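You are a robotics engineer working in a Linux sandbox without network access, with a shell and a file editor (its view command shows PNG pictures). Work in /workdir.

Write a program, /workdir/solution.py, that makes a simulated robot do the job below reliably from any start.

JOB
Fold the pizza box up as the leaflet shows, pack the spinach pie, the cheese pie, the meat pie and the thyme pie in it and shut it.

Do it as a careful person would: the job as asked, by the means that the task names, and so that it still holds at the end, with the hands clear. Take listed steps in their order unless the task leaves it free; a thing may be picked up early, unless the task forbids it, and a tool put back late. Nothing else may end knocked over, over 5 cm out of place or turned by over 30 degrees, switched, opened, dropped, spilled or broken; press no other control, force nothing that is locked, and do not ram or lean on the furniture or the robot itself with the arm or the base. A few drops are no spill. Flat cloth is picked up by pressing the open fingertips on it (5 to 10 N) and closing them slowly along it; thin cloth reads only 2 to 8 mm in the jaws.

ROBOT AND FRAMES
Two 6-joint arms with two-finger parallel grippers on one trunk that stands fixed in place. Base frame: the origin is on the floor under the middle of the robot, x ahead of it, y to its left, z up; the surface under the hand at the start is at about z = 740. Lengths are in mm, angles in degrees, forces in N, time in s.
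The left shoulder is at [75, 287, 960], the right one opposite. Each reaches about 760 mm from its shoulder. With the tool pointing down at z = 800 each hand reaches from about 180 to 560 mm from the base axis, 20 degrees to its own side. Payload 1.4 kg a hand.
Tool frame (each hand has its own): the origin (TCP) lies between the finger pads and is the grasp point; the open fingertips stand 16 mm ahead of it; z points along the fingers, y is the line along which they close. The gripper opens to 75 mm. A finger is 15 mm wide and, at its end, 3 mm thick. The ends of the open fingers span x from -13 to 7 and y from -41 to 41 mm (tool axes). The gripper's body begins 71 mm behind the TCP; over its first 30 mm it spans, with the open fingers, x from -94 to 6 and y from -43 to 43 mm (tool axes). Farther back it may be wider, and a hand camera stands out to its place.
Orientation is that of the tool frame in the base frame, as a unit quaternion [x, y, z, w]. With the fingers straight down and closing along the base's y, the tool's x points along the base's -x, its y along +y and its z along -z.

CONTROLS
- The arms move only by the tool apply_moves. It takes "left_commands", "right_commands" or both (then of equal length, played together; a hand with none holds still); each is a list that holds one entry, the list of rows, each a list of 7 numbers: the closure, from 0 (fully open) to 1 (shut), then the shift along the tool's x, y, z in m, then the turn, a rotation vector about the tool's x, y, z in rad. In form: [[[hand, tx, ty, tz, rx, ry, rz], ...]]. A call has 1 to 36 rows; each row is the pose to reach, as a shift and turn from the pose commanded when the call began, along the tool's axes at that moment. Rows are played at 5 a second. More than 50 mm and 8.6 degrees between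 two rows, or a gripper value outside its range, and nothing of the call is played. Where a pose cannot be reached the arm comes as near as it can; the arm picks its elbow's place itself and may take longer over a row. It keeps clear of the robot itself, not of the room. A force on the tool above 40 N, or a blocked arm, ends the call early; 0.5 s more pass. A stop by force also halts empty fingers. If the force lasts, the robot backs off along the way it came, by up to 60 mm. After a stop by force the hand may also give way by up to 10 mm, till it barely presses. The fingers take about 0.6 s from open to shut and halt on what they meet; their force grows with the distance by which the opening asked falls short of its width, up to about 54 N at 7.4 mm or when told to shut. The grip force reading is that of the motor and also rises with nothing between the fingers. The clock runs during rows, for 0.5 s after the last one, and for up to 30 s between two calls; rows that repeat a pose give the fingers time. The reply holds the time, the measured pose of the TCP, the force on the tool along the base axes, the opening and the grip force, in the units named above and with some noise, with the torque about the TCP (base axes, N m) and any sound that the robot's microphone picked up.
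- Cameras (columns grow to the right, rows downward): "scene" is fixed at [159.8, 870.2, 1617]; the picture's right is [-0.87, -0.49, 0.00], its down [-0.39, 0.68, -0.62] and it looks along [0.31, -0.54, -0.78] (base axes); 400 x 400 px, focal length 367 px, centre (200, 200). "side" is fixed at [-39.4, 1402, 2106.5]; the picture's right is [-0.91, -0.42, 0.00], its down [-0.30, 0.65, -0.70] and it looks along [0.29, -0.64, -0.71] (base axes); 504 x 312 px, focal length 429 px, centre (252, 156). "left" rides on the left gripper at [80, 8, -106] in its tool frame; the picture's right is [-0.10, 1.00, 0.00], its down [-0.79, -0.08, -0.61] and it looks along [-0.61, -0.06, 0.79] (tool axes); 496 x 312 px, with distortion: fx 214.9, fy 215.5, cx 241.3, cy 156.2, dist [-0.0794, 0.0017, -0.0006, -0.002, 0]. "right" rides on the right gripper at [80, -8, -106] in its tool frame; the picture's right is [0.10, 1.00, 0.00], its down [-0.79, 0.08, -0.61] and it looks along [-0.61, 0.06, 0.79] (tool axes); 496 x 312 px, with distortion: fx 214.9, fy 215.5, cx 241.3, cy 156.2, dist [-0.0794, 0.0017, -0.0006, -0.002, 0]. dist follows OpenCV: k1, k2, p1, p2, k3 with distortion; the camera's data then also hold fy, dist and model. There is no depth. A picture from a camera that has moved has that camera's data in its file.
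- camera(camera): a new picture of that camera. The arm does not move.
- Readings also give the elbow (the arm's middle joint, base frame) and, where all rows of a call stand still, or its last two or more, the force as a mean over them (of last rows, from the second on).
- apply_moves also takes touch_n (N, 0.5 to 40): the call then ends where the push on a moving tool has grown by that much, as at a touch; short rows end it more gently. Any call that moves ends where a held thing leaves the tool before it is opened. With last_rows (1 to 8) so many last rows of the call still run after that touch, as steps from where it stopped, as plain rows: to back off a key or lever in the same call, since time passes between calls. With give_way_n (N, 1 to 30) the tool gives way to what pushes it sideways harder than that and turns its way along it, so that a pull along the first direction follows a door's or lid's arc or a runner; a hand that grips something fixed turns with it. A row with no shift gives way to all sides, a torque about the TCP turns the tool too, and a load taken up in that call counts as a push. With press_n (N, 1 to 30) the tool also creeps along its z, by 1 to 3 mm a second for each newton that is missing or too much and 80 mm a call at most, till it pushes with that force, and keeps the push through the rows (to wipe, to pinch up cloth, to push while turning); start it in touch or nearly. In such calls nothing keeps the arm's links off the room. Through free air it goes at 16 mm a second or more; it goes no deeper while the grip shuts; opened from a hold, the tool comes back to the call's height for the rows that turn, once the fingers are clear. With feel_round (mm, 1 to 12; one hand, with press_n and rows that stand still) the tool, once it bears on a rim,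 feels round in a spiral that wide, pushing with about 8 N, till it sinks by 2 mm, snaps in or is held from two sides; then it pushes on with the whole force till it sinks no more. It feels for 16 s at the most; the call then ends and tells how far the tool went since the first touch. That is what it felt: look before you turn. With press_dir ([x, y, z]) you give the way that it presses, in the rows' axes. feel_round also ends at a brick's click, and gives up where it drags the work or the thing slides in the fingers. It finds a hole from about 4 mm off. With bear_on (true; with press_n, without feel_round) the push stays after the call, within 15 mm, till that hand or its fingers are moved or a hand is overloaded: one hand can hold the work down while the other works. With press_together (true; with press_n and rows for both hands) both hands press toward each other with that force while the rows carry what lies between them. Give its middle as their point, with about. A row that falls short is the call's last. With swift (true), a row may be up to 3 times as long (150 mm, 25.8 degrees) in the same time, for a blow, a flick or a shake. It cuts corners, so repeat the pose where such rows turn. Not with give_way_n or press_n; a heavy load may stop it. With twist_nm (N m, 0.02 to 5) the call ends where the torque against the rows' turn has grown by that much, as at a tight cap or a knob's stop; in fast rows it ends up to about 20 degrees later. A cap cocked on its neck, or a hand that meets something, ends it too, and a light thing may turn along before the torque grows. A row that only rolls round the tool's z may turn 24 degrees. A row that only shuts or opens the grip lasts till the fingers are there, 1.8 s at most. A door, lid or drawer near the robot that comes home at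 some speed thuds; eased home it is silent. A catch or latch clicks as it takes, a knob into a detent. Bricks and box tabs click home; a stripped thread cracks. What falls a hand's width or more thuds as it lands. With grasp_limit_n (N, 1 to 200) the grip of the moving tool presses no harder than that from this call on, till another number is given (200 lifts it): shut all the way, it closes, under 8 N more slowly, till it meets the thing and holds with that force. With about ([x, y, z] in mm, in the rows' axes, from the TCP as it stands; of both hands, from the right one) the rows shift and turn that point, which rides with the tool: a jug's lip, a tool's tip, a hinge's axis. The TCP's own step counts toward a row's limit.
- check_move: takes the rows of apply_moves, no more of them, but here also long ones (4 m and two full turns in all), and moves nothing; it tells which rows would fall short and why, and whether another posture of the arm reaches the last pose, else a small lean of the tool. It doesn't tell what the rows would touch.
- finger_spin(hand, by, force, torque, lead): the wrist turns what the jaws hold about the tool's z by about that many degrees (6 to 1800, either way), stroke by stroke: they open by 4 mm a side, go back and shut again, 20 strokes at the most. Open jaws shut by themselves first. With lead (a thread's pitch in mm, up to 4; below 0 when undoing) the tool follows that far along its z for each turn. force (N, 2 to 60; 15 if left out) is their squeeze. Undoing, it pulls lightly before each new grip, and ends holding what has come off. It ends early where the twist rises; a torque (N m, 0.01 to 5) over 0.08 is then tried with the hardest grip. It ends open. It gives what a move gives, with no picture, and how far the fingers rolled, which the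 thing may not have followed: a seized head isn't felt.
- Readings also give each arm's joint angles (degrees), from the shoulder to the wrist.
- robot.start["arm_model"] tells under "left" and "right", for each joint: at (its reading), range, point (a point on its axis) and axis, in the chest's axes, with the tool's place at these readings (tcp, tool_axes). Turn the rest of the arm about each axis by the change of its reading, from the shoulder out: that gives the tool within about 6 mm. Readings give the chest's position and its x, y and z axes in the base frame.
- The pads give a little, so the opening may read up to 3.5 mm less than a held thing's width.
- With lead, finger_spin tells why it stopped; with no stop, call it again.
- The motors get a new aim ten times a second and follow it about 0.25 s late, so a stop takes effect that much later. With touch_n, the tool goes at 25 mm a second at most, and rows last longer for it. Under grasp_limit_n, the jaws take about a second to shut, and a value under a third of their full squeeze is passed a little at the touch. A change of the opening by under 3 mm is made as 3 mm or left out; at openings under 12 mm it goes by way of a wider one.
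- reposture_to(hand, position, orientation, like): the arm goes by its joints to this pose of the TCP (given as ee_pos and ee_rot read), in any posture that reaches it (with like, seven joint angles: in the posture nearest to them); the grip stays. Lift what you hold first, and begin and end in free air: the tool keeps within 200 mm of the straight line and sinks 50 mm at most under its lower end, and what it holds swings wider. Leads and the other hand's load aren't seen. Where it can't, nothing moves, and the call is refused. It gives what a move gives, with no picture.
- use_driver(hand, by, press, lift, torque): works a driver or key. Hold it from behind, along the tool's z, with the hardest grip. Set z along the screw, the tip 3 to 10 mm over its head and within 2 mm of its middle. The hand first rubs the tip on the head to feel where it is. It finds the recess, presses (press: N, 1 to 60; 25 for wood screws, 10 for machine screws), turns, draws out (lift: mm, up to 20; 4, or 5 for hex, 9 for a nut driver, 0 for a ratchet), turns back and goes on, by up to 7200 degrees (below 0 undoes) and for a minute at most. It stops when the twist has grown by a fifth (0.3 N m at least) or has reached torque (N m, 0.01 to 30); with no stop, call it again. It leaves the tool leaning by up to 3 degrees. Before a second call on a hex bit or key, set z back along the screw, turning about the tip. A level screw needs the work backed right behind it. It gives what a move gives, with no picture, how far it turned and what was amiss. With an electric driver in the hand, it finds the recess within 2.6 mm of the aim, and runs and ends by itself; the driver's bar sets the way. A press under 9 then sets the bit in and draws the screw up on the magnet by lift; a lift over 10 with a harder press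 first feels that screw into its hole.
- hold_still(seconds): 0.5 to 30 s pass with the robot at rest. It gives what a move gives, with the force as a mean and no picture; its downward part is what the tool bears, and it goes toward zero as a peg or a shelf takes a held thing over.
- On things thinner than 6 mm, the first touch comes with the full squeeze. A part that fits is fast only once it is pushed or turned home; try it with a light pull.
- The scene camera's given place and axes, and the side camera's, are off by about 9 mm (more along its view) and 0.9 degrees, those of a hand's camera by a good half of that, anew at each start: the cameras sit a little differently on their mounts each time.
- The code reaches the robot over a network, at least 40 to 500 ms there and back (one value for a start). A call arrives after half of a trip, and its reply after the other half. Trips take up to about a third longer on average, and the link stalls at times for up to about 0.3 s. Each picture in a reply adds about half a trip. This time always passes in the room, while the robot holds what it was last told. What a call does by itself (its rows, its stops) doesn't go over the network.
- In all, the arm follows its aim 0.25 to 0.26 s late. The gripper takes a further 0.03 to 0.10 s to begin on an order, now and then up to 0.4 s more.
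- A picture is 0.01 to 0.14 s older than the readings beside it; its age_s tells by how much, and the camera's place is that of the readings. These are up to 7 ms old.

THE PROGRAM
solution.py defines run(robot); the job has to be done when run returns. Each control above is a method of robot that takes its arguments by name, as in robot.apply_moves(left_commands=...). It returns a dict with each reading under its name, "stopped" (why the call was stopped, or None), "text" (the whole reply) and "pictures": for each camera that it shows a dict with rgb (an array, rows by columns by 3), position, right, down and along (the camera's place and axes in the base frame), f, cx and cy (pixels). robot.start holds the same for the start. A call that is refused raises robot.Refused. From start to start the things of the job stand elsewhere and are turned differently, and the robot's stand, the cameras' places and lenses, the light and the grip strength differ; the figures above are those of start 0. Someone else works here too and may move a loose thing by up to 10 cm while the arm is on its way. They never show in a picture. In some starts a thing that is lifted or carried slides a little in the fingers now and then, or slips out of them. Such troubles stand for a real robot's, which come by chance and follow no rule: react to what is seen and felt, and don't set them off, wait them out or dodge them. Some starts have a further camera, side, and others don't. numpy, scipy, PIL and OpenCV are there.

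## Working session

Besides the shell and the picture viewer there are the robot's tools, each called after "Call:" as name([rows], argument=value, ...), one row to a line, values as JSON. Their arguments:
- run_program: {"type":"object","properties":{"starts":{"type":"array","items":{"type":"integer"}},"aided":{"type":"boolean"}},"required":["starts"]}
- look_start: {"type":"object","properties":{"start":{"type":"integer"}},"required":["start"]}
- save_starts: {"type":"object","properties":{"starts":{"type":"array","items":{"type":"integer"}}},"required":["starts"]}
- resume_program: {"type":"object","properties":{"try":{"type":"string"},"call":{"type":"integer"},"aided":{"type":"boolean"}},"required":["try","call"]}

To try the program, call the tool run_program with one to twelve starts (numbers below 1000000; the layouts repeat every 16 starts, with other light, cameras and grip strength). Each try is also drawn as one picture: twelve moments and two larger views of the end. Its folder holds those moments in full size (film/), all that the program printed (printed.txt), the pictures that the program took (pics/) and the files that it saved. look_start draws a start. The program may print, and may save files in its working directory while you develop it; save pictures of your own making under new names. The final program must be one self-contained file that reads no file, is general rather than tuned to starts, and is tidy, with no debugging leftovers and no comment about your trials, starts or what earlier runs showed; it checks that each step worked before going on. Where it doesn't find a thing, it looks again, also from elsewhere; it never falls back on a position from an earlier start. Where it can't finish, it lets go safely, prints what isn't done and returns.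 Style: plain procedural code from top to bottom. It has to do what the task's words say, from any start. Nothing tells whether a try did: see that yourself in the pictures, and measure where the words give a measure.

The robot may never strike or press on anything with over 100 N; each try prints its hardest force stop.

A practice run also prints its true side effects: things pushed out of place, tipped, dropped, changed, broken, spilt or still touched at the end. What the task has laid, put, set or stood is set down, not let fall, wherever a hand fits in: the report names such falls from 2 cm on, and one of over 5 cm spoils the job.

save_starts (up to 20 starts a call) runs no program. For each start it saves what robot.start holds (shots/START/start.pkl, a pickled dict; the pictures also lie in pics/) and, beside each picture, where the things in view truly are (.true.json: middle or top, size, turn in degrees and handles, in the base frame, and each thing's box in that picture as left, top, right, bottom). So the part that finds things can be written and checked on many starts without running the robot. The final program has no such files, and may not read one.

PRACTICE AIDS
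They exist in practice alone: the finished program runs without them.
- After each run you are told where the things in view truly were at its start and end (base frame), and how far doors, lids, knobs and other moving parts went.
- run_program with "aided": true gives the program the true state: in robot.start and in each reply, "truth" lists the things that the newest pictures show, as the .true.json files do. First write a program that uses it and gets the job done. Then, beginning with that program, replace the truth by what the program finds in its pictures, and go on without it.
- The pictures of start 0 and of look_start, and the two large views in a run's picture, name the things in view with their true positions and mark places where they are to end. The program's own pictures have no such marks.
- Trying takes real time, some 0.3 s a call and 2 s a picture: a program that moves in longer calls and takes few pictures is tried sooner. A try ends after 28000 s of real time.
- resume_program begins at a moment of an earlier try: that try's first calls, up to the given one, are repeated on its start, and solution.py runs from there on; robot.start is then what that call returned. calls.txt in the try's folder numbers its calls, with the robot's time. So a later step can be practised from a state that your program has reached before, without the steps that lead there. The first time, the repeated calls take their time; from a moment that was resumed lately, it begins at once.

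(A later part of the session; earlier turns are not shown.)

```bash
cd /workdir; cat src/00_head.py src/10_arm.py src/20_box.py
```

```text
"""Folds a pizza box from its flat blank, packs four pies into it and shuts it."""
from types import SimpleNamespace

import cv2
import numpy as np
from scipy.spatial.transform import Rotation

TABLE = 740.0
HANDS = ("left", "right")
UP = np.array([0.0, 0.0, 1.0])


class Failed(Exception):
    """A step could not be done."""


# ---------------------------------------------------------------- small geometry

def turn(axis, degrees):
    x, y, z = axis
    c, s = np.cos(np.radians(degrees)), np.sin(np.radians(degrees))
    k = 1 - c
    return np.array([[c + x * x * k, x * y * k - z * s, x * z * k + y * s],
                     [y * x * k + z * s, c + y * y * k, y * z * k - x * s],
                     [z * x * k - y * s, z * y * k + x * s, c + z * z * k]])


def from_vector(degrees):
    size = np.linalg.norm(degrees)
    return turn(np.asarray(degrees) / size, size) if size > 1e-9 else np.eye(3)


def to_vector(R):
    return np.degrees(Rotation.from_matrix(R).as_rotvec())


def unit(v):
    v = np.asarray(v, float)
    return v / (np.linalg.norm(v, axis=-1, keepdims=True) + 1e-12)


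def cross(a, b):
    return np.stack([a[..., 1] * b[..., 2] - a[..., 2] * b[..., 1],
                     a[..., 2] * b[..., 0] - a[..., 0] * b[..., 2],
                     a[..., 0] * b[..., 1] - a[..., 1] * b[..., 0]], -1)


def tool_axes(z, y):
    """The tool's axes with the fingers along z, closing as nearly along y as may be."""
    z = unit(z)
    x = unit(cross(np.asarray(y, float), z))
    return np.array([x, cross(z, x), z]).T


# ---------------------------------------------------------------- the arms

JOINTS = [0, 1, 3, 4, 5, 6]
LINK_MASS = np.array([1.2, 0.8, 0.45, 0.4, 0.7])
# How an arm differs from its readings: joint offsets, joint scale, sag per N m,
# place and lean of its foot, place and lean of its camera.
OFFSET, SCALE, SAG, FOOT, MOUNT = slice(0, 6), slice(6, 12), slice(12, 16), slice(16, 22), slice(22, 28)
ARM_MEAN = np.r_[np.zeros(12), 0.0, 0.4, 0.6, 0.3, np.zeros(12)]
ARM_SPREAD = np.r_[[2.0] * 3, [3.0] * 3, [1.0] * 6, 0.2, 0.4, 0.6, 0.6, 9, 7, 4, 1, 1.2, 1, 4, 4, 4, 0.5, 0.5, 0.5]
MID_JOINTS = np.array([0, 20, 90, 60, 90, 0])


def make_arm(start, hand):
    model = start["arm_model"][hand]
    chest, axes = np.array(start["chest position"]), np.array(start["chest axes"]).T
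    return SimpleNamespace(
        at=np.array(model["at"])[JOINTS], range=np.array(model["range"])[JOINTS],
        points=np.array(model["point"])[JOINTS] @ axes.T + chest,
        axes=unit(np.array(model["axis"])[JOINTS] @ axes.T), tcp=axes @ model["tcp"] + chest,
        R=Rotation.from_matrix(axes @ np.array(model["tool_axes"]).T).as_matrix())


def forward(arm, q):
    """The tool's place and axes, and each joint's place and axis, at these joint angles."""
    R, t = np.eye(3), np.zeros(3)
    points, axes = np.empty((6, 3)), np.empty((6, 3))
    for i in range(6):
        points[i], axes[i] = R @ arm.points[i] + t, R @ arm.axes[i]
        R = R @ turn(arm.axes[i], q[i] - arm.at[i])
        t = points[i] - R @ arm.points[i]
    return R @ arm.tcp + t, R @ arm.R, points, axes


def weight_torques(p, R, points, axes):
    centres = np.vstack([(points[1:4] + points[2:5]) / 2, points[5], p + R @ [-40, 0, -80]])
    arms = [LINK_MASS[j - 1:] @ (centres[j - 1:] - points[j]) for j in range(1, 5)]
    return 9.81e-3 * (cross(np.array(arms), -UP) * axes[1:5]).sum(1)


def true_forward(arm, errors, q):
    """Where the tool truly is when the joints read q."""
    sag = np.r_[0, errors[SAG] * weight_torques(*forward(arm, q)), 0]
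    p, R, points, axes = forward(arm, q + errors[OFFSET] + errors[SCALE] * (q - MID_JOINTS) / 100 + sag)
    lean, foot = from_vector(errors[FOOT][3:]), arm.points[0]
    shift = foot + errors[FOOT][:3] - lean @ foot
    return lean @ p + shift, lean @ R, points @ lean.T + shift, axes @ lean.T


def error_effects(arm, errors, q, point):
    """Shift (mm) and turn (degrees) of a point on the tool for a unit of each of the arm's errors."""
    p, R, points, axes = true_forward(arm, errors, q)
    joint = np.vstack([np.radians(cross(axes, point - points)).T, axes.T])
    foot = np.eye(6)
    foot[:3, 3:] = np.radians(cross(np.eye(3), point - arm.points[0])).T
    return np.hstack([joint, joint * (q - MID_JOINTS) / 100, joint[:, 1:5] * weight_torques(p, R, points, axes),
                      foot, np.zeros((6, 6))])


def inverse(arm, errors, p, R, q):
    """Joint readings that bring the tool truly to a pose, and how far they fall short of it."""
    for _ in range(40):
        now, axes_now, points, axes = true_forward(arm, errors, q)
        miss = np.r_[p - now, 3.5 * to_vector(R @ axes_now.T)]
        if np.linalg.norm(miss) < 0.1:
            break
        J = np.vstack([np.radians(cross(axes, now - points)).T, 3.5 * axes.T])
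        step = np.linalg.solve(J.T @ J + 0.005 * np.eye(6), J.T @ miss)
        moved = np.clip(q + step * min(1, 25 / np.abs(step).max()), arm.range[:, 0] + 1, arm.range[:, 1] - 1)
        if np.abs(moved - q).max() < 0.005:
            break
        q = moved
    return q, np.linalg.norm(miss)


# ---------------------------------------------------------------- the blank
# Flat, in mm from the middle of its bottom: u across it, v along it toward the lid.

HALF_CARD = 1.5


def mirrored(points):
    return [(-u, v) for u, v in points[::-1]]


def symmetric(points):
    return points + mirrored(points)


SIDE = [(96.5, -98.3), (149.7, -98.3), (149.7, 98.3), (96.5, 98.3)]
BACK_EAR = [(98.8, 98.3), (147.9, 98.3), (147.9, 137.5), (138.3, 159), (98.8, 159)]
FRONT_EAR = [(u, -v) for u, v in BACK_EAR[::-1]]
WING = [(91.9, 163), (103, 167.6), (116.6, 180.4), (126.6, 195.6), (135, 212.6), (135, 326), (91.9, 341.6)]
INNER = [(36, -213.5), (38, -216.5), (68, -216.5), (70, -213.5), (90.6, -213.5), (93.4, -161.5)]
# Each panel: what it hangs on, a point of its crease, the crease's axis, its outline.
PANELS = {
    "bottom": (None, None, None, symmetric([(96.5, -101.6), (96.5, 101.6)])),
    "far side": ("bottom", (96.5, 0), (0, -1), SIDE),
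    "near side": ("bottom", (-96.5, 0), (0, 1), mirrored(SIDE)),
    "far front ear": ("far side", (123, -98.3), (-1, 0), FRONT_EAR),
    "near front ear": ("near side", (-123, -98.3), (-1, 0), mirrored(FRONT_EAR)),
    "far back ear": ("far side", (123, 98.3), (1, 0), BACK_EAR),
    "near back ear": ("near side", (-123, 98.3), (1, 0), mirrored(BACK_EAR)),
    "front": ("bottom", (0, -101.6), (-1, 0), symmetric([(96, -154.8), (96, -101.6)])),
    "top": ("front", (0, -154.8), (-1, 0), symmetric([(93.4, -161.5), (93.4, -154.8)])),
    "inner": ("top", (0, -161.5), (-1, 0), symmetric(INNER)),
    "back": ("bottom", (0, 101.6), (1, 0), symmetric([(95.5, 101.6), (95.5, 154.6)])),
    "lid": ("back", (0, 154.6), (1, 0), symmetric([(91.9, 154.6), (91.9, 348.2)])),
    "far wing": ("lid", (91.9, 270), (0, -1), WING),
    "near wing": ("lid", (-91.9, 270), (0, 1), mirrored(WING)),
    "flap": ("lid", (0, 348.2), (1, 0), symmetric([(85.7, 348.2), (74.4, 392.5)])),
}
NAMES = list(PANELS)
OUTLINES = [np.array(panel[3], float) for panel in PANELS.values()]
# The box's state: x, y and heading of its bottom, then the angle of each crease.
CREASE = {name: 2 + k for k, name in enumerate(NAMES) if k}


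def hangs_on(name, other):
    return name is not None and (name == other or hangs_on(PANELS[name][0], other))


CARRIES = np.array([[hangs_on(name, other) for other in NAMES[1:]] for name in NAMES], float)


def panel_frames(box):
    """For each panel the turn and shift that take it from the flat blank to its place."""
    R, t = np.empty((len(NAMES), 3, 3)), np.empty((len(NAMES), 3))
    R[0], t[0] = turn(UP, box[2]), (box[0], box[1], TABLE + HALF_CARD)
    for name, index in CREASE.items():
        parent, point, axis, _ = PANELS[name]
        k, j, point = index - 2, NAMES.index(parent), np.array([*point, 0.0])
        R[k] = R[j] @ turn((*axis, 0), box[index])
        t[k] = t[j] + R[j] @ point - R[k] @ point
    return R, t


def placed(frames, panel, local):
    return np.einsum("nij,nj->ni", frames[0][panel], local) + frames[1][panel]


def within(outline, points):
    a, b = outline[:, None], np.roll(outline, -1, 0)[:, None]
    spans = (a[..., 1] > points[:, 1]) != (b[..., 1] > points[:, 1])
    x = a[..., 0] + (points[:, 1] - a[..., 1]) * (b[..., 0] - a[..., 0]) / (b[..., 1] - a[..., 1] + 1e-12)
    return (spans & (points[:, 0] < x)).sum(0) % 2 == 1


def first_card(frames, eye, points):
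    """On each ray from the eye through a point: how far (1 at the point) the first card lies, and which."""
    nearest, which = np.full(len(points), np.inf), np.full(len(points), -1)
    for k, outline in enumerate(OUTLINES):
        origin, rays = (eye - frames[1][k]) @ frames[0][k], (points - eye) @ frames[0][k]
        for face in (-HALF_CARD, HALF_CARD):
            far = (face - origin[2]) / (rays[:, 2] + 1e-12)
            met = (far > 0) & (far < nearest) & within(outline, origin[:2] + far[:, None] * rays[:, :2])
            nearest[met], which[met] = far[met], k
    return nearest, which


def edge_points(spacing):
    rows = []
    for k, outline in enumerate(OUTLINES):
        for a, b in zip(outline, np.roll(outline, -1, 0)):
            count = int(np.linalg.norm(b - a) / spacing)
            rows += [(k, *(a + (b - a) * (i + 0.5) / count), 0, *unit(b - a), 0) for i in range(count)]
    rows = np.array(rows)
    return rows[:, 0].astype(int), rows[:, 1:4], rows[:, 4:7]


EDGE_PANEL, EDGE_POINT, EDGE_WAY = edge_points(5.0)
```

```bash
cd /workdir; cat src/40_move.py src/50_steps.py
```

```text
# ---------------------------------------------------------------- moving
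# Poses are true ones; the estimate of the arm's errors turns them into commands.

TIP = np.array([2.0, 0.0, 16.0])
STIFFNESS = np.array([80.0, 80.0, 80.0, 20.0, 10.0, 10.0])
TRUNK = (np.array([-150.0, -430.0, 800.0]), np.array([152.0, 430.0, 850.0]))


def begin(robot):
    start = robot.start
    job = SimpleNamespace(robot=robot, arm={hand: make_arm(start, hand) for hand in HANDS},
                          q={}, aim={}, told={}, grip={}, tray=None)
    job.x = np.r_[np.zeros(17), ARM_MEAN, ARM_MEAN, np.zeros(12)]
    job.P = np.diag(np.r_[30, 30, 4, [0.2] * 14, ARM_SPREAD, ARM_SPREAD, FIXED_SPREAD, FIXED_SPREAD] ** 2)
    note(job, start)
    for hand in HANDS:
        resume(job, hand)
        job.grip[hand] = start[hand + "_opening"]
    return job


def note(job, reply):
    job.reading = reply
    for hand in HANDS:
        q = np.array(reply[hand + "_joint angles"])[JOINTS]
        p, R, points, axes = forward(job.arm[hand], q)
        J = np.radians(cross(axes, p - points)).T
        job.q[hand] = q + J.T @ np.linalg.solve(J @ J.T + 4 * np.eye(3), reply[hand + "_ee_pos"] - p)


def resume(job, hand):
    """Takes the pose that the arm has for the one commanded, as at the start or after a stop."""
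    job.aim[hand] = job.q[hand].copy()
    job.told[hand] = forward(job.arm[hand], job.q[hand])[:2]


def pose(job, hand):
    return true_forward(job.arm[hand], job.x[PART[hand]], job.q[hand])[:2]


def aimed_pose(job, hand):
    return true_forward(job.arm[hand], job.x[PART[hand]], job.aim[hand])[:2]


def opening_of(job, hand):
    return job.reading[hand + "_opening"]


def solve(job, hand, p, R, q=None):
    """The joint readings for a pose, or None if it is out of reach."""
    q, miss = inverse(job.arm[hand], job.x[PART[hand]], p, R, job.aim[hand] if q is None else q)
    return q if miss < 1 else None


def hand_points(opening):
    """Points on the hand behind its fingertips, in tool axes."""
    points = [(x, y, z) for x in (6, -44, -94) for y in (-43, 0, 43) for z in (-71, -101)]
    points += [(x, side * (opening / 2 + out), -60) for side in (-1, 1) for x, out in ((6, 20), (-35, 15), (-72, 8))]
    points += [(92, y, z) for y in (-22, 22) for z in (-92, -122)] + [(45, 0, -112)]
    points += [(-44 + 40 * np.cos(a), 40 * np.sin(a), z) for a in np.arange(6) * np.pi / 3 for z in (-140, -190)]
    return np.array(points)


def from_block(points, low, high):
    return np.linalg.norm(np.maximum(np.maximum(low - points, points - high), 0), axis=-1).min()


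def from_capsule(points, a, b, radius):
    share = np.clip((points - a) @ (b - a) / ((b - a) @ (b - a)), 0, 1)
    return np.linalg.norm(points - a - share[:, None] * (b - a), axis=1).min() - radius


def from_card(frames, points):
    return min(from_block((points - t) @ R, (*outline.min(0), -HALF_CARD), (*outline.max(0), HALF_CARD))
               for R, t, outline in zip(*frames, OUTLINES))


def clearance(job, hand, q, opening, frames, tips=False):
    """The room (mm) left between a hand and the robot, the table, the tray and the box."""
    p, R, joints, _ = true_forward(job.arm[hand], job.x[PART[hand]], q)
    points = hand_points(opening)
    if tips:
        points = np.vstack([points, [(x, y * opening / 2, z) for x, z in ((2, 16), (-25, -15)) for y in (-1, 1)]])
    points = points @ R.T + p
    other = HANDS[hand == "left"]
    room = [from_block(points, *TRUNK) - 25, from_block(joints[3:5], *TRUNK) - 70, points[:, 2].min() - TABLE - 8,
            from_capsule(points, joints[0] - 70 * UP, joints[1], 70), from_capsule(points, joints[1], joints[2], 55),
            from_card(frames, points) - 6]
    room += [from_capsule(points, a, b, radius + 12) for a, b, radius in arm_capsules(job, other, job.q[other])]
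    if job.tray is not None:
        room.append(from_block((points - job.tray[0]) @ job.tray[1], -TRAY_BLOCK, TRAY_BLOCK) - 8)
    return min(room)


def ease(job, hand, poses):
    """How much room and joint travel is left over a list of (place, axes, opening); below 0 it can't be done."""
    q, least, limits, frames = MID_JOINTS * 1.0, np.inf, job.arm[hand].range, panel_frames(job.x[BOX])
    for p, R, opening in poses:
        q = solve(job, hand, p, R, q)
        if q is None:
            return -np.inf
        travel_left = min((q - limits[:, 0]).min() - 3, (limits[:, 1] - q).min() - 3, (q[2] - 25) / 2)
        least = min(least, 2 * travel_left, clearance(job, hand, q, opening, frames))
        if least < 0:
            break
    return least


def choose(job, hand, styles, poses_of, enough=20):
    """The first of the styles whose poses leave enough room, else the roomiest that can be done, else None."""
    best, most = None, 0
    for style in styles:
        room = ease(job, hand, poses_of(style))
        if room >= enough:
            return style
        if room >= most:
            best, most = style, room
    return best


def downward(job, hand, point, lean, roll):
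    """Tool axes with the fingers leaning out from the arm's foot toward a point, rolled about their length."""
    away = point - job.arm[hand].points[0]
    return turn(UP, np.degrees(np.arctan2(away[1], away[0]))) @ turn((0, 1, 0), -lean) @ turn(UP, roll) \
        @ np.diag([-1.0, 1.0, -1.0])


def play(job, hand, steps, **options):
    """Plays a list of (joint readings, opening) as rows. Gives why it was stopped, or None."""
    for first in range(0, len(steps), 36):
        p0, R0 = job.told[hand]
        rows = []
        for q, opening in steps[first:first + 36]:
            p, R = forward(job.arm[hand], q)[:2]
            rows.append([float(np.clip(1 - opening / 75, 0, 1)), *((p - p0) @ R0 / 1000).tolist(),
                         *np.radians(to_vector(R0.T @ R)).tolist()])
        commands = {hand + "_commands": [rows]}
        if "short by" in job.robot.check_move(**commands)["text"]:
            raise Failed("the %s arm can't make a move" % hand)
        reply = job.robot.apply_moves(**commands, **options)
        note(job, reply)
        job.told[hand], job.aim[hand], job.grip[hand] = (p, R), q, opening
        if reply["stopped"]:
            resume(job, hand)
            return reply["stopped"]
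    return None


def follow(job, hand, way, speed=10.0, spin=4.0, rest=1, **options):
    """Goes along straight lines through the poses of way, each (place, axes, opening)."""
    q, (p0, R0), steps = job.aim[hand], aimed_pose(job, hand), []
    for p, R, opening in way:
        swing = to_vector(R @ R0.T)
        count = int(max(np.linalg.norm(p - p0) / speed, np.linalg.norm(swing) / spin)) + 1
        for share in np.arange(1, count + 1) / count:
            q = solve(job, hand, p0 + share * (p - p0), from_vector(share * swing) @ R0, q)
            if q is None:
                raise Failed("a pose is out of the %s arm's reach" % hand)
            steps.append((q, opening))
        p0, R0 = p, R
    return play(job, hand, steps + steps[-1:] * rest, **options)


def joint_steps(arm, q0, q):
    poses = [forward(arm, q0 + share * (q - q0))[:2] for share in np.linspace(0, 1, 11)]
    pace = max(max(np.linalg.norm(b[0] - a[0]) / 38, np.linalg.norm(to_vector(b[1] @ a[1].T)) / 7.5)
               for a, b in zip(poses, poses[1:]))
    count = int(10 * pace) + 1
    return [q0 + (q - q0) * (i + 1) / count for i in range(count)]


def travel(job, hand, p, R, opening):
    """Goes by the joints through free air, as high as it must."""
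    q0, q = job.aim[hand], solve(job, hand, p, R, MID_JOINTS * 1.0)
    if q is None:
        raise Failed("a pose is out of the %s arm's reach" % hand)
    frames, wide = panel_frames(job.x[BOX]), max(opening, job.grip[hand])
    needed = min(15, *(clearance(job, hand, end, wide, frames, True) - 3 for end in (q0, q)))
    paths = []
    for rise in (0, 6, 12, 20, 30, 42):
        lift = np.array([0, -rise, 0, 0.6 * rise, 0, 0]) * 1.0
        stops = np.clip([q0, q0 + lift, q + lift, q] if rise else [q0, q], *(job.arm[hand].range + (1, -1)).T)
        path = [step for a, b in zip(stops, stops[1:]) for step in joint_steps(job.arm[hand], a, b)]
        paths.append((min(clearance(job, hand, step, wide, frames, True) for step in path), path))
        if paths[-1][0] >= needed:
            break
    room, path = max(paths, key=lambda option: option[0])
    if room < min(needed, 0) - 5:
        raise Failed("the %s hand has no free way" % hand)
    if play(job, hand, [(step, opening) for step in path + path[-1:] * 2]):
        raise Failed("the %s hand was stopped on its way" % hand)


def bearing(job, hand, p, R, force, point):
    """The pose to command so that the soft arm rests at (p, R) and pushes with this force at the point."""
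    q = solve(job, hand, p, R)
    if q is None:
        raise Failed("a pose is out of the %s arm's reach" % hand)
    arm, errors = job.arm[hand], job.x[PART[hand]]
    points, axes = true_forward(arm, errors, q)[2:]
    return true_forward(arm, errors, q + np.degrees(cross(axes, point - points) @ force / 1000 / STIFFNESS))[:2]


def pressing(job, hand, p, R, newtons, point):
    """As bearing, for a push down that spares the soft wrist as far as friction allows."""
    line = point - (p + R @ (-44, 0, -190))
    slant = line[:2] / -line[2]
    slant *= min(1, 0.35 / (np.linalg.norm(slant) + 1e-9))
    return bearing(job, hand, p, R, newtons * np.r_[slant, -1], point)


def settle(job, hand, p, R, opening, tries=2, within=1.0):
    """Takes out what the joints' friction leaves between the tool and a pose."""
    for _ in range(tries):
        now, axes = pose(job, hand)
        if np.linalg.norm(now - p) < within and np.linalg.norm(to_vector(R @ axes.T)) < 0.6 * within:
            break
        aim, aim_axes = aimed_pose(job, hand)
        follow(job, hand, [(aim + p - now, R @ axes.T @ aim_axes, opening)])


def look(job, *cameras):
    return [make_view(job, camera, job.robot.camera(camera=camera)["pictures"][camera]) for camera in cameras]


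# ---------------------------------------------------------------- finding the box

TRAY_BLOCK = np.array([88.0, 98.0, 24.0])


def heading(job):
    return turn(UP, job.x[2])


def at(job, u, v, height):
    return heading(job) @ (u, v, 0) + (job.x[0], job.x[1], TABLE + height)


def observe(job, *cameras):
    views = look(job, *cameras)
    job.x, job.P, counts = fit_views(job, views)
    return views, counts


def unsettle(job, shift, swing):
    """Lets the box's place be less sure, as after it has been touched."""
    for index, spread in enumerate((shift, shift, swing)):
        loosen(job, index, spread)


def view_from(job, hand, target, distance, roll=0, least_lean=0):
    """Brings a hand to where its camera sees the target in the free half of its picture."""
    def poses_of(style):
        R = downward(job, hand, target, *style[:2])
        return [(target - R @ (style[2] * unit([-0.28, 0, 0.96]) + (80, 0, -106)), R, 75)]

    styles = [(lean, roll * share, distance + extra) for extra in (0, 60) for share in (1, 0.6, 0)
              for lean in range(least_lean, 61, 10)]
    style = choose(job, hand, styles, poses_of, 25)
    if style is None:
        return False
    travel(job, hand, *poses_of(style)[0])
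    return True


def square_roll(job, hand, target):
    """The roll that sets a hand's picture along the box."""
    away = target - job.arm[hand].points[0]
    return job.x[2] - np.degrees(np.arctan2(away[1], away[0]))


def survey(job, v, distance=260, hand="left"):
    target = at(job, 0, v, 0)
    view_from(job, hand, target, distance, square_roll(job, hand, target))
    return observe(job, hand, "scene")


def calibrate(job, hand, sights):
    for u, v, distance, roll, lean in sights:
        if view_from(job, hand, at(job, u, v, 0), distance, roll, lean):
            views = look(job, hand)
            learn_mount(job, views[0])
            job.x, job.P, _ = fit_views(job, views)


def felt_height(job, hand, local, height):
    """Learns from a point of the hand that rests on something at this height over the table."""
    p, R = pose(job, hand)
    point, row = p + R @ local, np.zeros(len(job.x))
    row[PART[hand]] = error_effects(job.arm[hand], job.x[PART[hand]], job.q[hand], point)[2]
    miss = TABLE + height - point[2]
    if abs(miss) < 8:
        measure(job, row, miss, 0.8)


# ---------------------------------------------------------------- raising a flap that lies flat

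WIDTH = {"near side": 53.2, "far side": 53.2, "near wing": 43.1, "far wing": 43.1, "flap": 44.3, "inner": 52.0}
PLACES = {"near side": (0, -30, 30, -60, 60), "far side": (0, -30, 30, -60, 60), "near wing": (0, -35, 35),
          "far wing": (0, -35, 35), "flap": (0, -45, 45), "inner": (0, -18, 18)}


def hinge(job, name, along):
    """A point on a crease, and the level direction from there out over its flap."""
    parent, point, axis, _ = PANELS[name]
    R, t = (part[NAMES.index(parent)] for part in panel_frames(job.x[BOX]))
    axis = np.array([*axis, 0.0])
    return R @ ((*point, 0) + along * axis) + t, unit(cross(UP, R @ axis))


def rising(out, degrees):
    return out * np.cos(np.radians(degrees)) + UP * np.sin(np.radians(degrees))


def jaws(out, side, tilt, inner_tip, opening):
    """The pose with one fingertip at a point and the other further out, the hand tilted inward."""
    R = tool_axes(rising(out, tilt - 90), side * rising(out, tilt))
    return inner_tip + rising(out, tilt) * opening / 2 - R @ TIP, R


def flap_style(job, hand, name, tilts):
    """Where along a flap, which way round and how far tilted the hand can work on it."""
    def poses_of(style):
        (crease, out), side, tilt = hinge(job, name, style[0]), *style[1:]
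        wide = WIDTH[name] + 20
        return [(*jaws(out, side, 0, crease - 10 * out + 70 * UP, wide), wide),
                (*jaws(out, side, 0, crease + 2 * out, wide), wide),
                (*jaws(out, side, tilt + 3, crease - 8 * UP, WIDTH[name]), WIDTH[name])]

    for tilt in tilts:
        style = choose(job, hand, [(along, side, tilt) for along in PLACES[name] for side in (1, -1)], poses_of)
        if style:
            return style
    return None


def straddle(job, hand, name, along, side, reach, firmly):
    """Sets one fingertip inside a crease and the other beyond its flap, which reaches that far out."""
    wide = min(75, reach + 20)
    for height in (60, 8):
        crease, out = hinge(job, name, along)
        p, R = jaws(out, side, -2, crease - 12 * out + HALF_CARD * UP, wide)
        if height > 20:
            travel(job, hand, p + height * UP, R, wide)
            unsettle(job, 1.5, 0.3)
            observe(job, hand)
        else:
            follow(job, hand, [(p + height * UP, R, wide)], speed=14)
            settle(job, hand, p + height * UP, R, wide, within=1.5)
    aim, axes = aimed_pose(job, hand)
    follow(job, hand, [(aim - (8 + firmly) * UP, axes, wide)], speed=6)
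    felt_height(job, hand, TIP, 1.2)


def lift_flap(job, hand, name, style):
    """Pinches a flat flap between its crease and its edge and tilts it till it stays a little up."""
    along, side, tilt = style
    width, start = WIDTH[name], job.x[CREASE[name]]
    reach = width * np.cos(np.radians(start))
    straddle(job, hand, name, along, side, reach, 7)
    crease, out = hinge(job, name, along)
    corner, narrow = crease + HALF_CARD * UP, reach - 7
    way = [(*pressing(job, hand, *jaws(out, side, angle, corner, reach), PINCH_PRESS, corner), narrow)
           for angle in np.linspace(-2, tilt, 12)]
    follow(job, hand, way[:1], speed=8, rest=5, grasp_limit_n=PINCH_SQUEEZE)
    stopped = follow(job, hand, way[1:], speed=8, spin=3, rest=20)
    p, R = jaws(out, side, tilt, corner, reach)
    if stopped:
        p, R = pose(job, hand)
    wide = min(75, reach + 16)
    follow(job, hand, [(p, R, narrow)], speed=14, rest=0)
    follow(job, hand, [(p + 8 * R[:, 1] * side, R, wide)], rest=2)
    follow(job, hand, [(p + 8 * R[:, 1] * side + 45 * UP, R, wide)], speed=14)
    loosen(job, CREASE[name], 10, 0.6 * (start + tilt - 10))
    unsettle(job, 5, 1.5)


def fork_pose(job, name, along, side, depth, angle, tilt):
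    """The pose whose outer pad has a flap's edge that deep, while the inner fingertip rides on its face."""
    crease, out = hinge(job, name, along)
    slant = np.radians(angle - tilt)
    gap = min(WIDTH[name] * np.cos(slant), depth / np.tan(slant)) + 3 * np.sin(slant)
    edge = crease + WIDTH[name] * rising(out, angle) + HALF_CARD * np.sin(slant) * rising(out, tilt)
    return jaws(out, side, tilt, edge + depth * rising(out, tilt - 90) - gap * rising(out, tilt), gap)


def stand_flap(job, hand, name, style):
    """Shuts the jaws on a flap that is a little up, which stands it between them, and tilts it inward."""
    along, side, tilt = style
    start = job.x[CREASE[name]]
    straddle(job, hand, name, along, side, WIDTH[name] * np.cos(np.radians(start)), 4)
    start = job.x[CREASE[name]]
    depth = WIDTH[name] * np.sin(np.radians(start)) - HALF_CARD
    way = [(*fork_pose(job, name, along, side, depth, angle, 0), 0) for angle in np.linspace(start, 90, 20)]
    follow(job, hand, way[:1], rest=4, grasp_limit_n=22)
    follow(job, hand, way[1:], rest=2)
    way = [fork_pose(job, name, along, side, depth, 90 + angle, angle) for angle in np.linspace(0, tilt, 10)]
    follow(job, hand, [(p - 3 * UP, R, 0) for p, R in way], rest=20, grasp_limit_n=45)
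    held = opening_of(job, hand)
    p, R = way[4]
    follow(job, hand, [(p, R, 0), (*way[0], 0), (*way[0], 45)], rest=2)
    follow(job, hand, [(way[0][0] + 45 * UP, way[0][1], 45)], speed=14)
    loosen(job, CREASE[name], 8, 0.65 * (80 + tilt))
    unsettle(job, 6, 2)
    return held


PINCH_PRESS, PINCH_SQUEEZE = 16, 18
```

```bash
cd /workdir; cat src/30_see.py src/80_dev.py
```

```text
# ---------------------------------------------------------------- seeing
# One estimate with its covariance holds the box, both arms' errors and the fixed cameras' errors.

BOX = slice(0, 17)
PART = {"left": slice(17, 45), "right": slice(45, 73), "scene": slice(73, 79), "side": slice(79, 85)}
FIXED_SPREAD = np.array([8, 8, 8, 0.7, 0.7, 0.7])
PICTURE_SPREAD = np.array([0.6, 0.6, 0.6, 0.15, 0.15, 0.2])
TIP_CORNER = np.array([[6.5, -40.0, 15.0], [6.5, 40.0, 15.0]])


def project(view, points):
    d = (points - view.eye) @ view.R
    x, y = d[..., 0] / np.maximum(d[..., 2], 1), d[..., 1] / np.maximum(d[..., 2], 1)
    k1, k2, p1, p2, k3 = view.dist
    r2 = np.minimum(x * x + y * y, 4)
    radial = 1 + r2 * (k1 + r2 * (k2 + r2 * k3))
    u = x * radial + 2 * p1 * x * y + p2 * (r2 + 2 * x * x)
    v = y * radial + 2 * p2 * x * y + p1 * (r2 + 2 * y * y)
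    return np.stack([u, v], -1) * view.focal + view.centre, d[..., 2]


def sample(image, pixels):
    pixels = pixels.astype(np.float32)
    return cv2.remap(image, pixels[..., 0], pixels[..., 1], cv2.INTER_LINEAR,
                     borderMode=cv2.BORDER_CONSTANT, borderValue=(np.nan,) * 3)


def make_view(job, camera, picture):
    rgb = cv2.GaussianBlur(picture["rgb"].astype(np.float32), (0, 0), 0.6)
    view = SimpleNamespace(
        camera=camera, rgb=rgb, light=rgb.max(2), tan=(rgb[..., 0] - rgb[..., 2]) / (rgb[..., 0] + rgb[..., 2] + 10),
        told_eye=np.array(picture["position"]), dist=picture.get("dist", np.zeros(5)),
        told_R=Rotation.from_matrix(np.array([picture[k] for k in ("right", "down", "along")]).T).as_matrix(),
        focal=np.array([picture["f"], picture.get("fy", picture["f"])]),
        centre=np.array([picture["cx"], picture["cy"]]), q={hand: job.q[hand].copy() for hand in HANDS},
        opening={hand: job.reading[hand + "_opening"] for hand in HANDS})
    aim_view(job, view, job.x)
    return view


def aim_view(job, view, x, jitter=np.zeros(6)):
    """Sets where the camera truly was, given the estimate x."""
    errors = x[PART[view.camera]]
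    if view.camera in HANDS:
        arm, q = job.arm[view.camera], view.q[view.camera]
        told_p, told_R = forward(arm, q)[:2]
        view.tool_p, view.tool_R = true_forward(arm, errors, q)[:2]
        view.eye = view.tool_p + view.tool_R @ ((view.told_eye - told_p) @ told_R + errors[MOUNT][:3])
        view.R = view.tool_R @ from_vector(errors[MOUNT][3:]) @ told_R.T @ view.told_R
    else:
        view.eye, view.R = view.told_eye + errors[:3], from_vector(errors[3:]) @ view.told_R
    view.eye, view.R = view.eye + jitter[:3], from_vector(jitter[3:]) @ view.R


def camera_effects(job, view, x):
    """Shift and turn of the camera for a unit of each number of the estimate."""
    effects = np.zeros((6, len(x)))
    if view.camera in HANDS:
        own = error_effects(job.arm[view.camera], x[PART[view.camera]], view.q[view.camera], view.eye)
        own[:, MOUNT] = np.kron(np.eye(2), view.tool_R)
        effects[:, PART[view.camera]] = own
    else:
        effects[:, PART[view.camera]] = np.eye(6)
    return effects


def pixel_slopes(view, points, normals):
    """Pixels that each point moves along its normal for a mm along each axis."""
    here = project(view, points)[0]
    return np.stack([((project(view, points + 0.1 * step)[0] - here) * normals).sum(1) * 10 for step in np.eye(3)], 1)


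def camera_rows(view, points, slopes):
    return -np.hstack([slopes, np.radians(cross(points - view.eye, slopes))])


def box_rows(frames, panel, points, slopes):
    pivots = placed(frames, np.arange(1, len(NAMES)), np.array([(*PANELS[n][1], 0) for n in NAMES[1:]], float))
    axes = np.einsum("nij,nj->ni", frames[0][1:], np.array([(*PANELS[n][2], 0) for n in NAMES[1:]], float))
    folds = (cross(axes, points[:, None] - pivots) * slopes[:, None]).sum(2) * CARRIES[panel]
    heading = (cross(UP, points - frames[1][0]) * slopes).sum(1)
    return np.c_[slopes[:, :2], np.radians(heading), np.radians(folds)]


def arm_capsules(job, hand, q):
    p, R, points, _ = true_forward(job.arm[hand], job.x[PART[hand]], q)
    tool = np.array([[-44, 0, -200], [-44, 0, -90], [-40, 0, -60], [0, 0, 0], [-20, 0, -100], [85, 0, -105]]) @ R.T + p
    return [(points[0], points[1], 60), (points[1], points[2], 55), (points[2], points[3], 55),
            (points[3], points[4], 55), (tool[0], tool[1], 50), (tool[2], tool[3], 45), (tool[4], tool[5], 20)]


def behind_arms(job, view, points):
    hidden = np.zeros(len(points), bool)
    rays, far = unit(points - view.eye), np.linalg.norm(points - view.eye, axis=1)
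    for hand in HANDS:
        for a, b, radius in arm_capsules(job, hand, view.q[hand])[:3 if hand == view.camera else 7]:
            centres = np.linspace(a, b, 8) - view.eye
            along = np.clip(rays @ centres.T, 0, far[:, None])
            hidden |= ((centres ** 2).sum(1) - 2 * along * (rays @ centres.T) + along ** 2 < radius ** 2).any(1)
    return hidden


def seen_edges(job, view, frames):
    """Points of the box's outline against its background, with their pixels and outward normals."""
    k = EDGE_PANEL
    points = placed(frames, k, EDGE_POINT)
    way = np.einsum("nij,nj->ni", frames[0][k], EDGE_WAY)
    face = frames[0][k][:, :, 2]
    out = unit(cross(points - view.eye, way))
    out *= np.sign((out * cross(way, face)).sum(1))[:, None]
    points = points + HALF_CARD * face * np.sign((out * face).sum(1))[:, None]
    pixels, depth = project(view, points)
    height, width = view.tan.shape
    ok = (depth > 40) & (pixels > 3).all(1) & (pixels < (width - 4, height - 4)).all(1)
    for gap in (1.0, 6.0):
        ok[ok] = np.isinf(first_card(frames, view.eye, points[ok] + gap * out[ok])[0])
    ok[ok] = ~behind_arms(job, view, points[ok])
    k, points, way, out, pixels = k[ok], points[ok], way[ok], out[ok], pixels[ok]
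    normals = unit((project(view, points + way)[0] - pixels)[:, ::-1] * (1, -1))
    normals *= np.sign(((project(view, points + out)[0] - pixels) * normals).sum(1))[:, None]
    return k, points, pixels, normals


def find_edges(view, pixels, normals, reach):
    """How far along each normal the card's colour ends, and whether it is seen to."""
    steps = np.arange(-np.max(reach) - 3, np.max(reach) + 3.01, 0.5)
    line = pixels[:, None] + steps[None, :, None] * normals[:, None]
    tan, light = sample(view.tan, line), sample(view.light, line)
    fall = np.nan_to_num(tan[:, :-12] + tan[:, 2:-10] - tan[:, 12:] - tan[:, 10:-2]) / 2
    fall[~(np.minimum(light[:, :-12], light[:, 12:]) > 65) | (np.abs(steps[6:-6]) > reach[:, None])] = 0
    best, rows = np.argmax(np.minimum(fall, 0.16 + 0.1 * fall) - 0.04 * np.abs(steps[6:-6]) / reach[:, None], 1), np.arange(len(fall))
    part = tan[rows[:, None], best[:, None] + np.arange(13)]
    share = np.clip((part - part[:, -1:]) / (part[:, :1] - part[:, -1:] + 1e-6), 0, 1)
    shift = steps[best] + (share.sum(1) - 0.5) * 0.5
    return np.nan_to_num(shift), (fall[rows, best] > 0.09) & np.isfinite(shift)


def fit_views(job, views, reaches=(24, 24, 16, 10, 6, 4, 3, 3)):
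    """Fits the estimate to the box's edges in these views. Gives it, its covariance and the share of edges met."""
    size, extra = len(job.x), 6 * len(views)
    prior = np.r_[job.x, np.zeros(extra)]
    P = np.diag(np.r_[np.zeros(size), np.tile(PICTURE_SPREAD ** 2, len(views))])
    P[:size, :size] = job.P
    known = np.linalg.inv(P)
    x, fitted = prior.copy(), P
    for reach in reaches:
        frames, blocks = panel_frames(x[BOX]), []
        for i, view in enumerate(views):
            own = slice(size + 6 * i, size + 6 * i + 6)
            aim_view(job, view, x[:size], x[own])
            panel, points, pixels, normals = seen_edges(job, view, frames)
            if not len(panel):
                continue
            slopes = pixel_slopes(view, points, normals)
            J = np.zeros((len(panel), len(x)))
            J[:, own] = camera_rows(view, points, slopes)
            J[:, :size] = J[:, own] @ camera_effects(job, view, x[:size])
            J[:, BOX] = box_rows(frames, panel, points, slopes)
            window = np.clip(3 * np.sqrt(((J @ P) * J).sum(1)), 3, reach)
            shift, found = find_edges(view, pixels, normals, window)
            noise = np.hypot(0.4, 0.5 * np.linalg.norm(slopes, axis=1))
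            lit = sample(view.light, pixels[:, None])[:, 0] > 65
            blocks.append((J, shift, found, np.maximum(noise, window / 6), panel, lit))
        if not blocks:
            return job.x, job.P, np.zeros((len(NAMES), 2))
        J, shift, found, noise, panel, lit = (np.concatenate(part) for part in zip(*blocks))
        step = np.zeros(len(x))
        for _ in range(6):
            weight = found / (noise ** 2 + (shift - J @ step) ** 2 / 2) / 6
            info = known + J.T @ (J * weight[:, None])
            step = np.linalg.solve(info, J.T @ (weight * shift) + known @ (prior - x))
        x, fitted = x + step, np.linalg.inv(info)
    met = found & (np.abs(shift - J @ step) < 2.5 * noise)
    counts = np.c_[np.bincount(panel, met, len(NAMES)), np.bincount(panel, lit | met, len(NAMES))]
    for i, view in enumerate(views):
        aim_view(job, view, x[:size], x[size + 6 * i:size + 6 * i + 6])
    return x[:size], fitted[:size, :size], counts


def measure(job, rows, misses, noise):
    """Takes linear measurements into the estimate."""
    rows = np.atleast_2d(rows)
    gain = job.P @ rows.T @ np.linalg.inv(rows @ job.P @ rows.T + np.diag(np.ones(len(rows)) * noise ** 2))
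    job.x = job.x + gain @ np.atleast_1d(misses)
    job.P = job.P - gain @ rows @ job.P
    job.P = (job.P + job.P.T) / 2


def fingertip_pixels(view):
    """The ends of the two open fingers in a hand's picture, or None where they don't stand out."""
    tips = []
    for left, right in ((140, 215), (265, 345)):
        light = cv2.resize(view.light[95:200, left:right], None, fx=4, fy=4, interpolation=cv2.INTER_LINEAR)
        level, dark = np.percentile(light[:240], 70), np.percentile(light[320:], 25)
        for _ in range(2):
            labels = cv2.connectedComponents((light < min((level + dark) / 2, dark + 60)).astype(np.uint8))[1]
            if not labels[340:].any():
                return None
            finger = labels == np.bincount(labels[340:][labels[340:] > 0]).argmax()
            top = np.nonzero(finger.any(1))[0][0]
            if not 16 <= top < 300 or not 12 < finger[top + 6].sum() < 32 or not 40 < finger[top + 60].sum() < 100:
                return None
            column = np.nonzero(finger[top + 6])[0].mean()
            level = np.median(light[top - 16:top - 8, max(int(column) - 12, 0):int(column) + 12])
        tips.append(((column + 0.5) / 4 - 0.5 + left, top / 4 - 0.5 + 95))
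    return np.array(tips) if 100 < tips[1][0] - tips[0][0] < 142 else None


def learn_mount(job, view):
    """Learns from the fingertips in its picture how a hand's camera sits on the hand."""
    tips = fingertip_pixels(view) if view.opening[view.camera] > 74 else None
    if tips is None:
        return False
    aim_view(job, view, job.x)
    points = np.repeat(TIP_CORNER @ view.tool_R.T + view.tool_p, 2, 0)
    normals = np.tile(np.eye(2), (2, 1))
    rows = np.zeros((4, len(job.x)))
    rows[:, PART[view.camera]][:, MOUNT] = \
        camera_rows(view, points, pixel_slopes(view, points, normals)) @ np.kron(np.eye(2), view.tool_R)
    measure(job, rows, (tips - project(view, points[::2])[0]).ravel(), 0.6)
    return True


def loosen(job, index, spread, value=None):
    """Lets a number of the box's state be less sure, or sets it anew."""
    if value is not None:
        job.x[index] = value
        job.P[index, :] = job.P[:, index] = 0
    job.P[index, index] += spread ** 2


def find_blank(job, view):
    """The flat blank's likeliest x, y and heading in a view, and how well it fits there (1 at best)."""
    cell, corner = 5.0, np.array([-100.0, -600.0])
    grid = np.stack(np.meshgrid(np.arange(220), np.arange(340), indexing="ij"), -1) * cell + corner
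    points = np.concatenate([grid, np.full((*grid.shape[:2], 1), TABLE + 3)], -1)
    pixels, depth = project(view, points)
    tan, light = sample(view.tan, pixels), sample(view.light, pixels)
    known = (depth > 50) & (light > 60) & ~behind_arms(job, view, points.reshape(-1, 3)).reshape(depth.shape)
    if known.sum() < 500:
        return np.zeros(3), 0.0
    pale = np.percentile(tan[known], 15)
    card = np.where(known, np.clip((tan - pale - 0.13) / 0.06, -1, 1), 0).astype(np.float32)
    best = (np.zeros(3), 0.0)
    for heading in np.arange(-60, 61, 2.0):
        shape = np.zeros((181, 181), np.uint8)
        for outline in OUTLINES:
            corners = (outline @ turn(UP, heading)[:2, :2].T / cell + 90)[:, ::-1]
            cv2.fillPoly(shape, [np.round(corners * 16).astype(np.int32)], 1, shift=4)
        rim = cv2.dilate(shape, np.ones((13, 13), np.uint8)) - shape
        pattern = (shape / shape.sum() - rim / rim.sum()).astype(np.float32) / 2
        score = cv2.filter2D(card, -1, pattern, borderType=cv2.BORDER_CONSTANT)
        at = np.unravel_index(score.argmax(), score.shape)
        if score[at] > best[1]:
            best = (np.r_[grid[at], heading], float(score[at]))
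    return best


# ---- development aids
import pickle, os
np.set_printoptions(precision=1,suppress=True,linewidth=220)
TRUE_NAME={'pizza box '+a:b for a,b in {'left side':'near side','right side':'far side','left front ear':'near front ear','right front ear':'far front ear','left back ear':'near back ear','right back ear':'far back ear','front wall':'front','wall top':'top','inner wall':'inner','back wall':'back','lid':'lid','left lid wing':'near wing','right lid wing':'far wing','lid flap':'flap'}.items()}
SHORT={n:(''.join(w[0] for w in n.split()) if ' ' in n else n) for n in NAMES}
LOG=[]
def true_text(reply,skip0=True):
    T=reply.get('truth') or []
    return ' '.join(f"{SHORT[TRUE_NAME[t['name']]]}={t['now']:.1f}" for t in T if t['name'] in TRUE_NAME and (abs(t['now'])>0.6 or not skip0))+' |'+' '.join(f" {t['centre']} {t['yaw']} tilt {t['tilt']}" for t in T if t['name']=='pizza box')
class Spy:
    def __init__(s,robot): s.r=robot; s.start=robot.start; s.Refused=robot.Refused; s.n=0; s.last=robot.start; s.job=None; s.truth={}
    def __getattr__(s,name):
        def call(**kw):
            o=getattr(s.r,name)(**kw); s.n+=1
            if name=='camera':
                for t in o.get('truth') or []: s.truth[t['name']]=t
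                LOG.append(dict(n=s.n,cam=kw['camera'],pic=o['pictures'][kw['camera']],read={k:v for k,v in s.last.items() if k not in('pictures','text')},truth=o.get('truth'),x=None if s.job is None else s.job.x.copy(),P=None if s.job is None else s.job.P.astype(np.float32)))
                s.cam=o
            elif 'left_ee_pos' in o:
                s.last=o
                extra=[l for l in o['text'].split('\n') if l.split(':')[0] not in o or 'sound' in l or 'heard' in l]
                if o['stopped'] or extra: print('   #%d'%s.n,o['stopped'],extra)
            return o
        return call
def spy_begin(robot,state=None):
    spy=Spy(robot)
    if state is None: job=begin(spy)
    else:
        job=SimpleNamespace(**pickle.load(open(state,'rb'))); job.robot=spy; spy.n=job.n; spy.last=job.reading
    spy.job=job
    return job
def keep(job,tag=''):
    d={k:v for k,v in vars(job).items() if k!='robot'}; d['n']=job.robot.n; d['reading']={k:v for k,v in job.reading.items() if k!='pictures'}
    pickle.dump(d,open(f'state_{job.robot.n}.pkl','wb')); print('== kept',job.robot.n,tag)
def dump(): pickle.dump(LOG,open('log.pkl','wb'))
def to_box(job,p): return (p-[job.x[0],job.x[1],TABLE])@turn(UP,job.x[2])
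def tell(job,hand,tag='',cam=None):
    p,R=pose(job,hand); a,Ra=aimed_pose(job,hand); o=job.reading; B=turn(UP,job.x[2])
    g=o[hand+'_opening']/2
    s=f"#{job.robot.n} {tag} tips {to_box(job,p+R@[2,-g,16])} {to_box(job,p+R@[2,g,16])} lag {(p-a)@B} {to_vector(R@Ra.T)@B} F {np.array(o.get(hand+'_mean force',o[hand+'_wrist_force']))@B} op {2*g} {o[hand+'_grip_force']}"
    if cam:
        look(job,cam); s+=' T: '+true_text(job.robot.cam)
    print(s)
def est(job): return str(job.x[:3])+' '+' '.join(f"{SHORT[n]}={job.x[i]:.0f}" for n,i in CREASE.items() if abs(job.x[i])>0.6)


MOVES=[]
_play=play
def play(job,hand,steps,**o):
    s=_play(job,hand,steps,**o)
    MOVES.append(dict(x=job.x.copy(),n=job.robot.n,hand=hand,aim=steps[-1][0].copy(),q=job.q[hand].copy(),stop=s,read={k:v for k,v in job.reading.items() if k not in('pictures','text','truth')}))
    return s
def dump(): pickle.dump(LOG,open('log.pkl','wb')); pickle.dump(MOVES,open('moves.pkl','wb'))
```

```bash
cd /workdir; cat e11.py mk.sh dry.py mv.py lib0.py; ls runs | tail -20; ls start0 start0/pics; ls shots | head -40
```

```text
def report(job,tag,cam=None):
    if cam: look(job,cam)
    T=job.robot.truth
    print(f'#{job.robot.n} {tag}:',est(job),'  T:',true_text(dict(truth=list(T.values()))))
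_follow=follow
def follow(job,hand,way,*a,**k):
    s=_follow(job,hand,way,*a,**k)
    if k.get('rest',1)>=20: tell(job,hand,'hold','scene')
    return s
def run(robot):
    job=spy_begin(robot); h='left'
    try:
        v=make_view(job,'scene',robot.start['pictures']['scene'])
        job.x[:3]=find_blank(job,v)[0]; job.x,job.P,c=fit_views(job,[v])
        calibrate(job,h,[(0,60,330,0,0),(0,200,300,50,0),(0,-60,300,-60,0),(-40,30,260,-90,10),(-40,30,260,90,10)])
        keep(job); print(job.robot.check_move(left_commands=[[[0,0,0,0,0,0,0]]])['text'][:300]); print(job.robot.check_move(left_commands=[[[0,-.9,0,0,0,0,0]]])['text'][:400])
        for name in('near side','far side'):
            st=flap_style(job,h,name,(45,38,30)); print(name,st)
            if not st: continue
            for k in range(3):
                lift_flap(job,h,name,st); survey(job,0); report(job,'lift')
                if job.x[CREASE[name]]>17: break
            else: continue
            print(stand_flap(job,h,name,(*st[:2],30))); survey(job,0); report(job,'stand')
            keep(job)
    finally: dump()
#!/bin/bash
# usage: mk.sh main-file  -> solution.py with the dev aids
cd /workdir; cat src/[0-7]*.py src/80_dev.py "$1" > solution.py; cat src/[0-7]*.py src/80_dev.py > core.py
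"""kinematic dry run of solution.py: checks reach and row sizes. usage: dry.py starts..."""
import sys,types,numpy as np,io,contextlib,pickle,traceback,time
import lib0
for st in [int(a) for a in sys.argv[1:] if a!='-v'] or [9]:
    G={}; exec(compile(open('solution.py').read(),'solution.py','exec'),G)
    rows=[0]
    def play(job,hand,steps,**o):
        p0,R0=G['forward'](job.arm[hand],job.aim[hand])[:2]
        for q,g in steps:
            p,R=G['forward'](job.arm[hand],q)[:2]
            assert np.linalg.norm(p-p0)<50 and np.linalg.norm(G['to_vector'](R@R0.T))<8.6,'row too long'
            p0,R0=p,R
        rows[0]+=len(steps)+3
        job.q[hand]=q.copy(); job.aim[hand]=q.copy(); job.grip[hand]=g; job.reading[hand+'_opening']=max(g,2.5); job.told[hand]=(p,R)
    G['play']=play; G['DRY']=True
    _fv=G['fit_views']; G['fit_views']=lambda j,v,**k:_fv(j,v,**k) if v and v[0] else (j.x,j.P,np.ones((15,2))*20)
    G['look']=lambda *a:[None]; G['learn_mount']=lambda *a:False
    for n in('tell','keep','dump','felt_height'): G[n]=lambda *a,**k:None
    class R:
        start=lib0.load(st); Refused=Exception
        start['truth']=list(lib0.truth(st).values())
        hold_still=staticmethod(lambda **k:R.start); check_move=staticmethod(lambda **k:{'text':''})
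    out=io.StringIO(); t=time.time()
    try:
        with contextlib.redirect_stdout(out): G['run'](R)
        print(st,'dry ok, seconds',rows[0]/5,'cpu %.0f'%(time.time()-t))
    except Exception as e:
        tb=traceback.extract_tb(e.__traceback__); print(st,'FAILED',repr(e),[(f.name,f.lineno) for f in tb[1:]])
    if '-v' in sys.argv: print(out.getvalue())
"""mv.py run first last state: prints moves"""
import sys,glob
from core import *
d=glob.glob('runs/%03d_*'%int(sys.argv[1]))[0]; a,b=int(sys.argv[2]),int(sys.argv[3])
L=pickle.load(open(d+'/log.pkl','rb')); job=SimpleNamespace(**pickle.load(open(glob.glob('runs/*/state_*.pkl')[0] if not glob.glob(d+'/state*') else glob.glob(d+'/state*')[0],'rb')))
job.robot=SimpleNamespace(n=0)
for m in pickle.load(open(d+'/moves.pkl','rb')):
    if a<=m['n']<=b:
        later=[l for l in L if l['n']>m['n']]
        if 'x' in m: job.x=m['x']
        elif later: job.x=later[0]['x']
        h=m['hand']; job.q[h]=m['q']; job.aim[h]=m['aim']; job.reading=m['read']; job.robot.n=m['n']; tell(job,h,h[0]+' '+str(m['stop'] or ''))
import numpy as np, pickle, json, glob
from scipy.spatial.transform import Rotation as Rot
def load(i):
    return pickle.load(open(f'/workdir/shots/{i}/start.pkl','rb'))
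def truth(i):
    th={}
    for f in glob.glob(f'/workdir/shots/{i}/pics/*.true.json'):
        for t in json.load(open(f))['things']: th[t['name']]=t
    return th
def ray(p,u,v):
    return p['along']+p['right']*(u-p['cx'])/p['f']+p['down']*(v-p['cy'])/p['f']
def hit(p,u,v,z):
    d=ray(p,u,v); return p['position']+d*(z-p['position'][2])/d[2]
import cv2
def proj(p,X):
    X=np.asarray(X,float); d=X-p['position']; z=d@p['along']; x=d@p['right']/z; y=d@p['down']/z
    if 'dist' in p:
        k1,k2,p1,p2,k3=p['dist']; r2=np.minimum(x*x+y*y,4); f=1+k1*r2+k2*r2*r2+k3*r2**3
        x,y=x*f+2*p1*x*y+p2*(r2+2*x*x), y*f+p1*(r2+2*y*y)+2*p2*x*y
    return np.stack([p['cx']+p['f']*x,p['cy']+p.get('fy',p['f'])*y],-1),z
def rect(p,c,yaw,u0,u1,v0,v1,s,z=743):
    U,V=np.meshgrid(np.arange(u0,u1,1/s),np.arange(v0,v1,1/s),indexing='ij')
    a=np.radians(yaw); X=np.stack([c[0]+U*np.cos(a)-V*np.sin(a),c[1]+U*np.sin(a)+V*np.cos(a),0*U+z],-1)
    uv,zz=proj(p,X); uv[zz<10]=-10
    return cv2.remap(p['rgb'],uv[...,0].astype(np.float32),uv[...,1].astype(np.float32),cv2.INTER_CUBIC)
def save(n,im): cv2.imwrite('/workdir/v/'+n+'.png',np.ascontiguousarray(im[...,::-1]))
def mosaic(ims,nc):
    ims=list(ims)
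    while len(ims)%nc: ims.append(np.zeros_like(ims[0]))
    return np.vstack([np.hstack(ims[i:i+nc]) for i in range(0,len(ims),nc)])
def log(run): return pickle.load(open(glob.glob(f'/workdir/runs/{run:03d}_*/log.pkl')[0],'rb'))
def logs(run,start): return pickle.load(open(f'/workdir/runs/{run:03d}_start{start}/log.pkl','rb'))
def boxpose(i):
    th=truth(i); from boxm import PANELS
    loc={'pizza box':(0,0),'pizza box inner wall':(0,-187.6),'pizza box wall top':(0,-158.2),'pizza box front wall':(0,-128.3),'pizza box left side':(-123.1,0),'pizza box right side':(123.1,0),'pizza box back wall':(0,128.1),'pizza box left front ear':(-123,-127.6),'pizza box right front ear':(123,-127.6),'pizza box left back ear':(-123,127.5),'pizza box right back ear':(123,127.5)}
    A=np.array([loc[n] for n in loc if n in th]);B=np.array([th[n]['centre'][:2] for n in loc if n in th])
    a=(A-A.mean(0))@[1,1j];b=(B-B.mean(0))@[1,1j];z=(b*a.conj()).sum();z/=abs(z)
    c=B.mean(0)@[1,1j]-z*(A.mean(0)@[1,1j])
    return dict(x=c.real,y=c.imag,yaw=np.degrees(np.angle(z)))
002_start0
003_start9
004_start9
005_start10
005_start8
005_start9
006_start9
007_start9
008_start9
009_start9
010_start9
011_start9
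012_start9
013_start10
014_start11
015_start11
016_start11
017_start11
start0:
pics

start0/pics:
000_left.json
000_left.png
000_right.json
000_right.png
000_scene.json
000_scene.png
000_side.json
000_side.png
0
1
10
11
12
13
14
15
2
3
4
5
6
7
8
9
```

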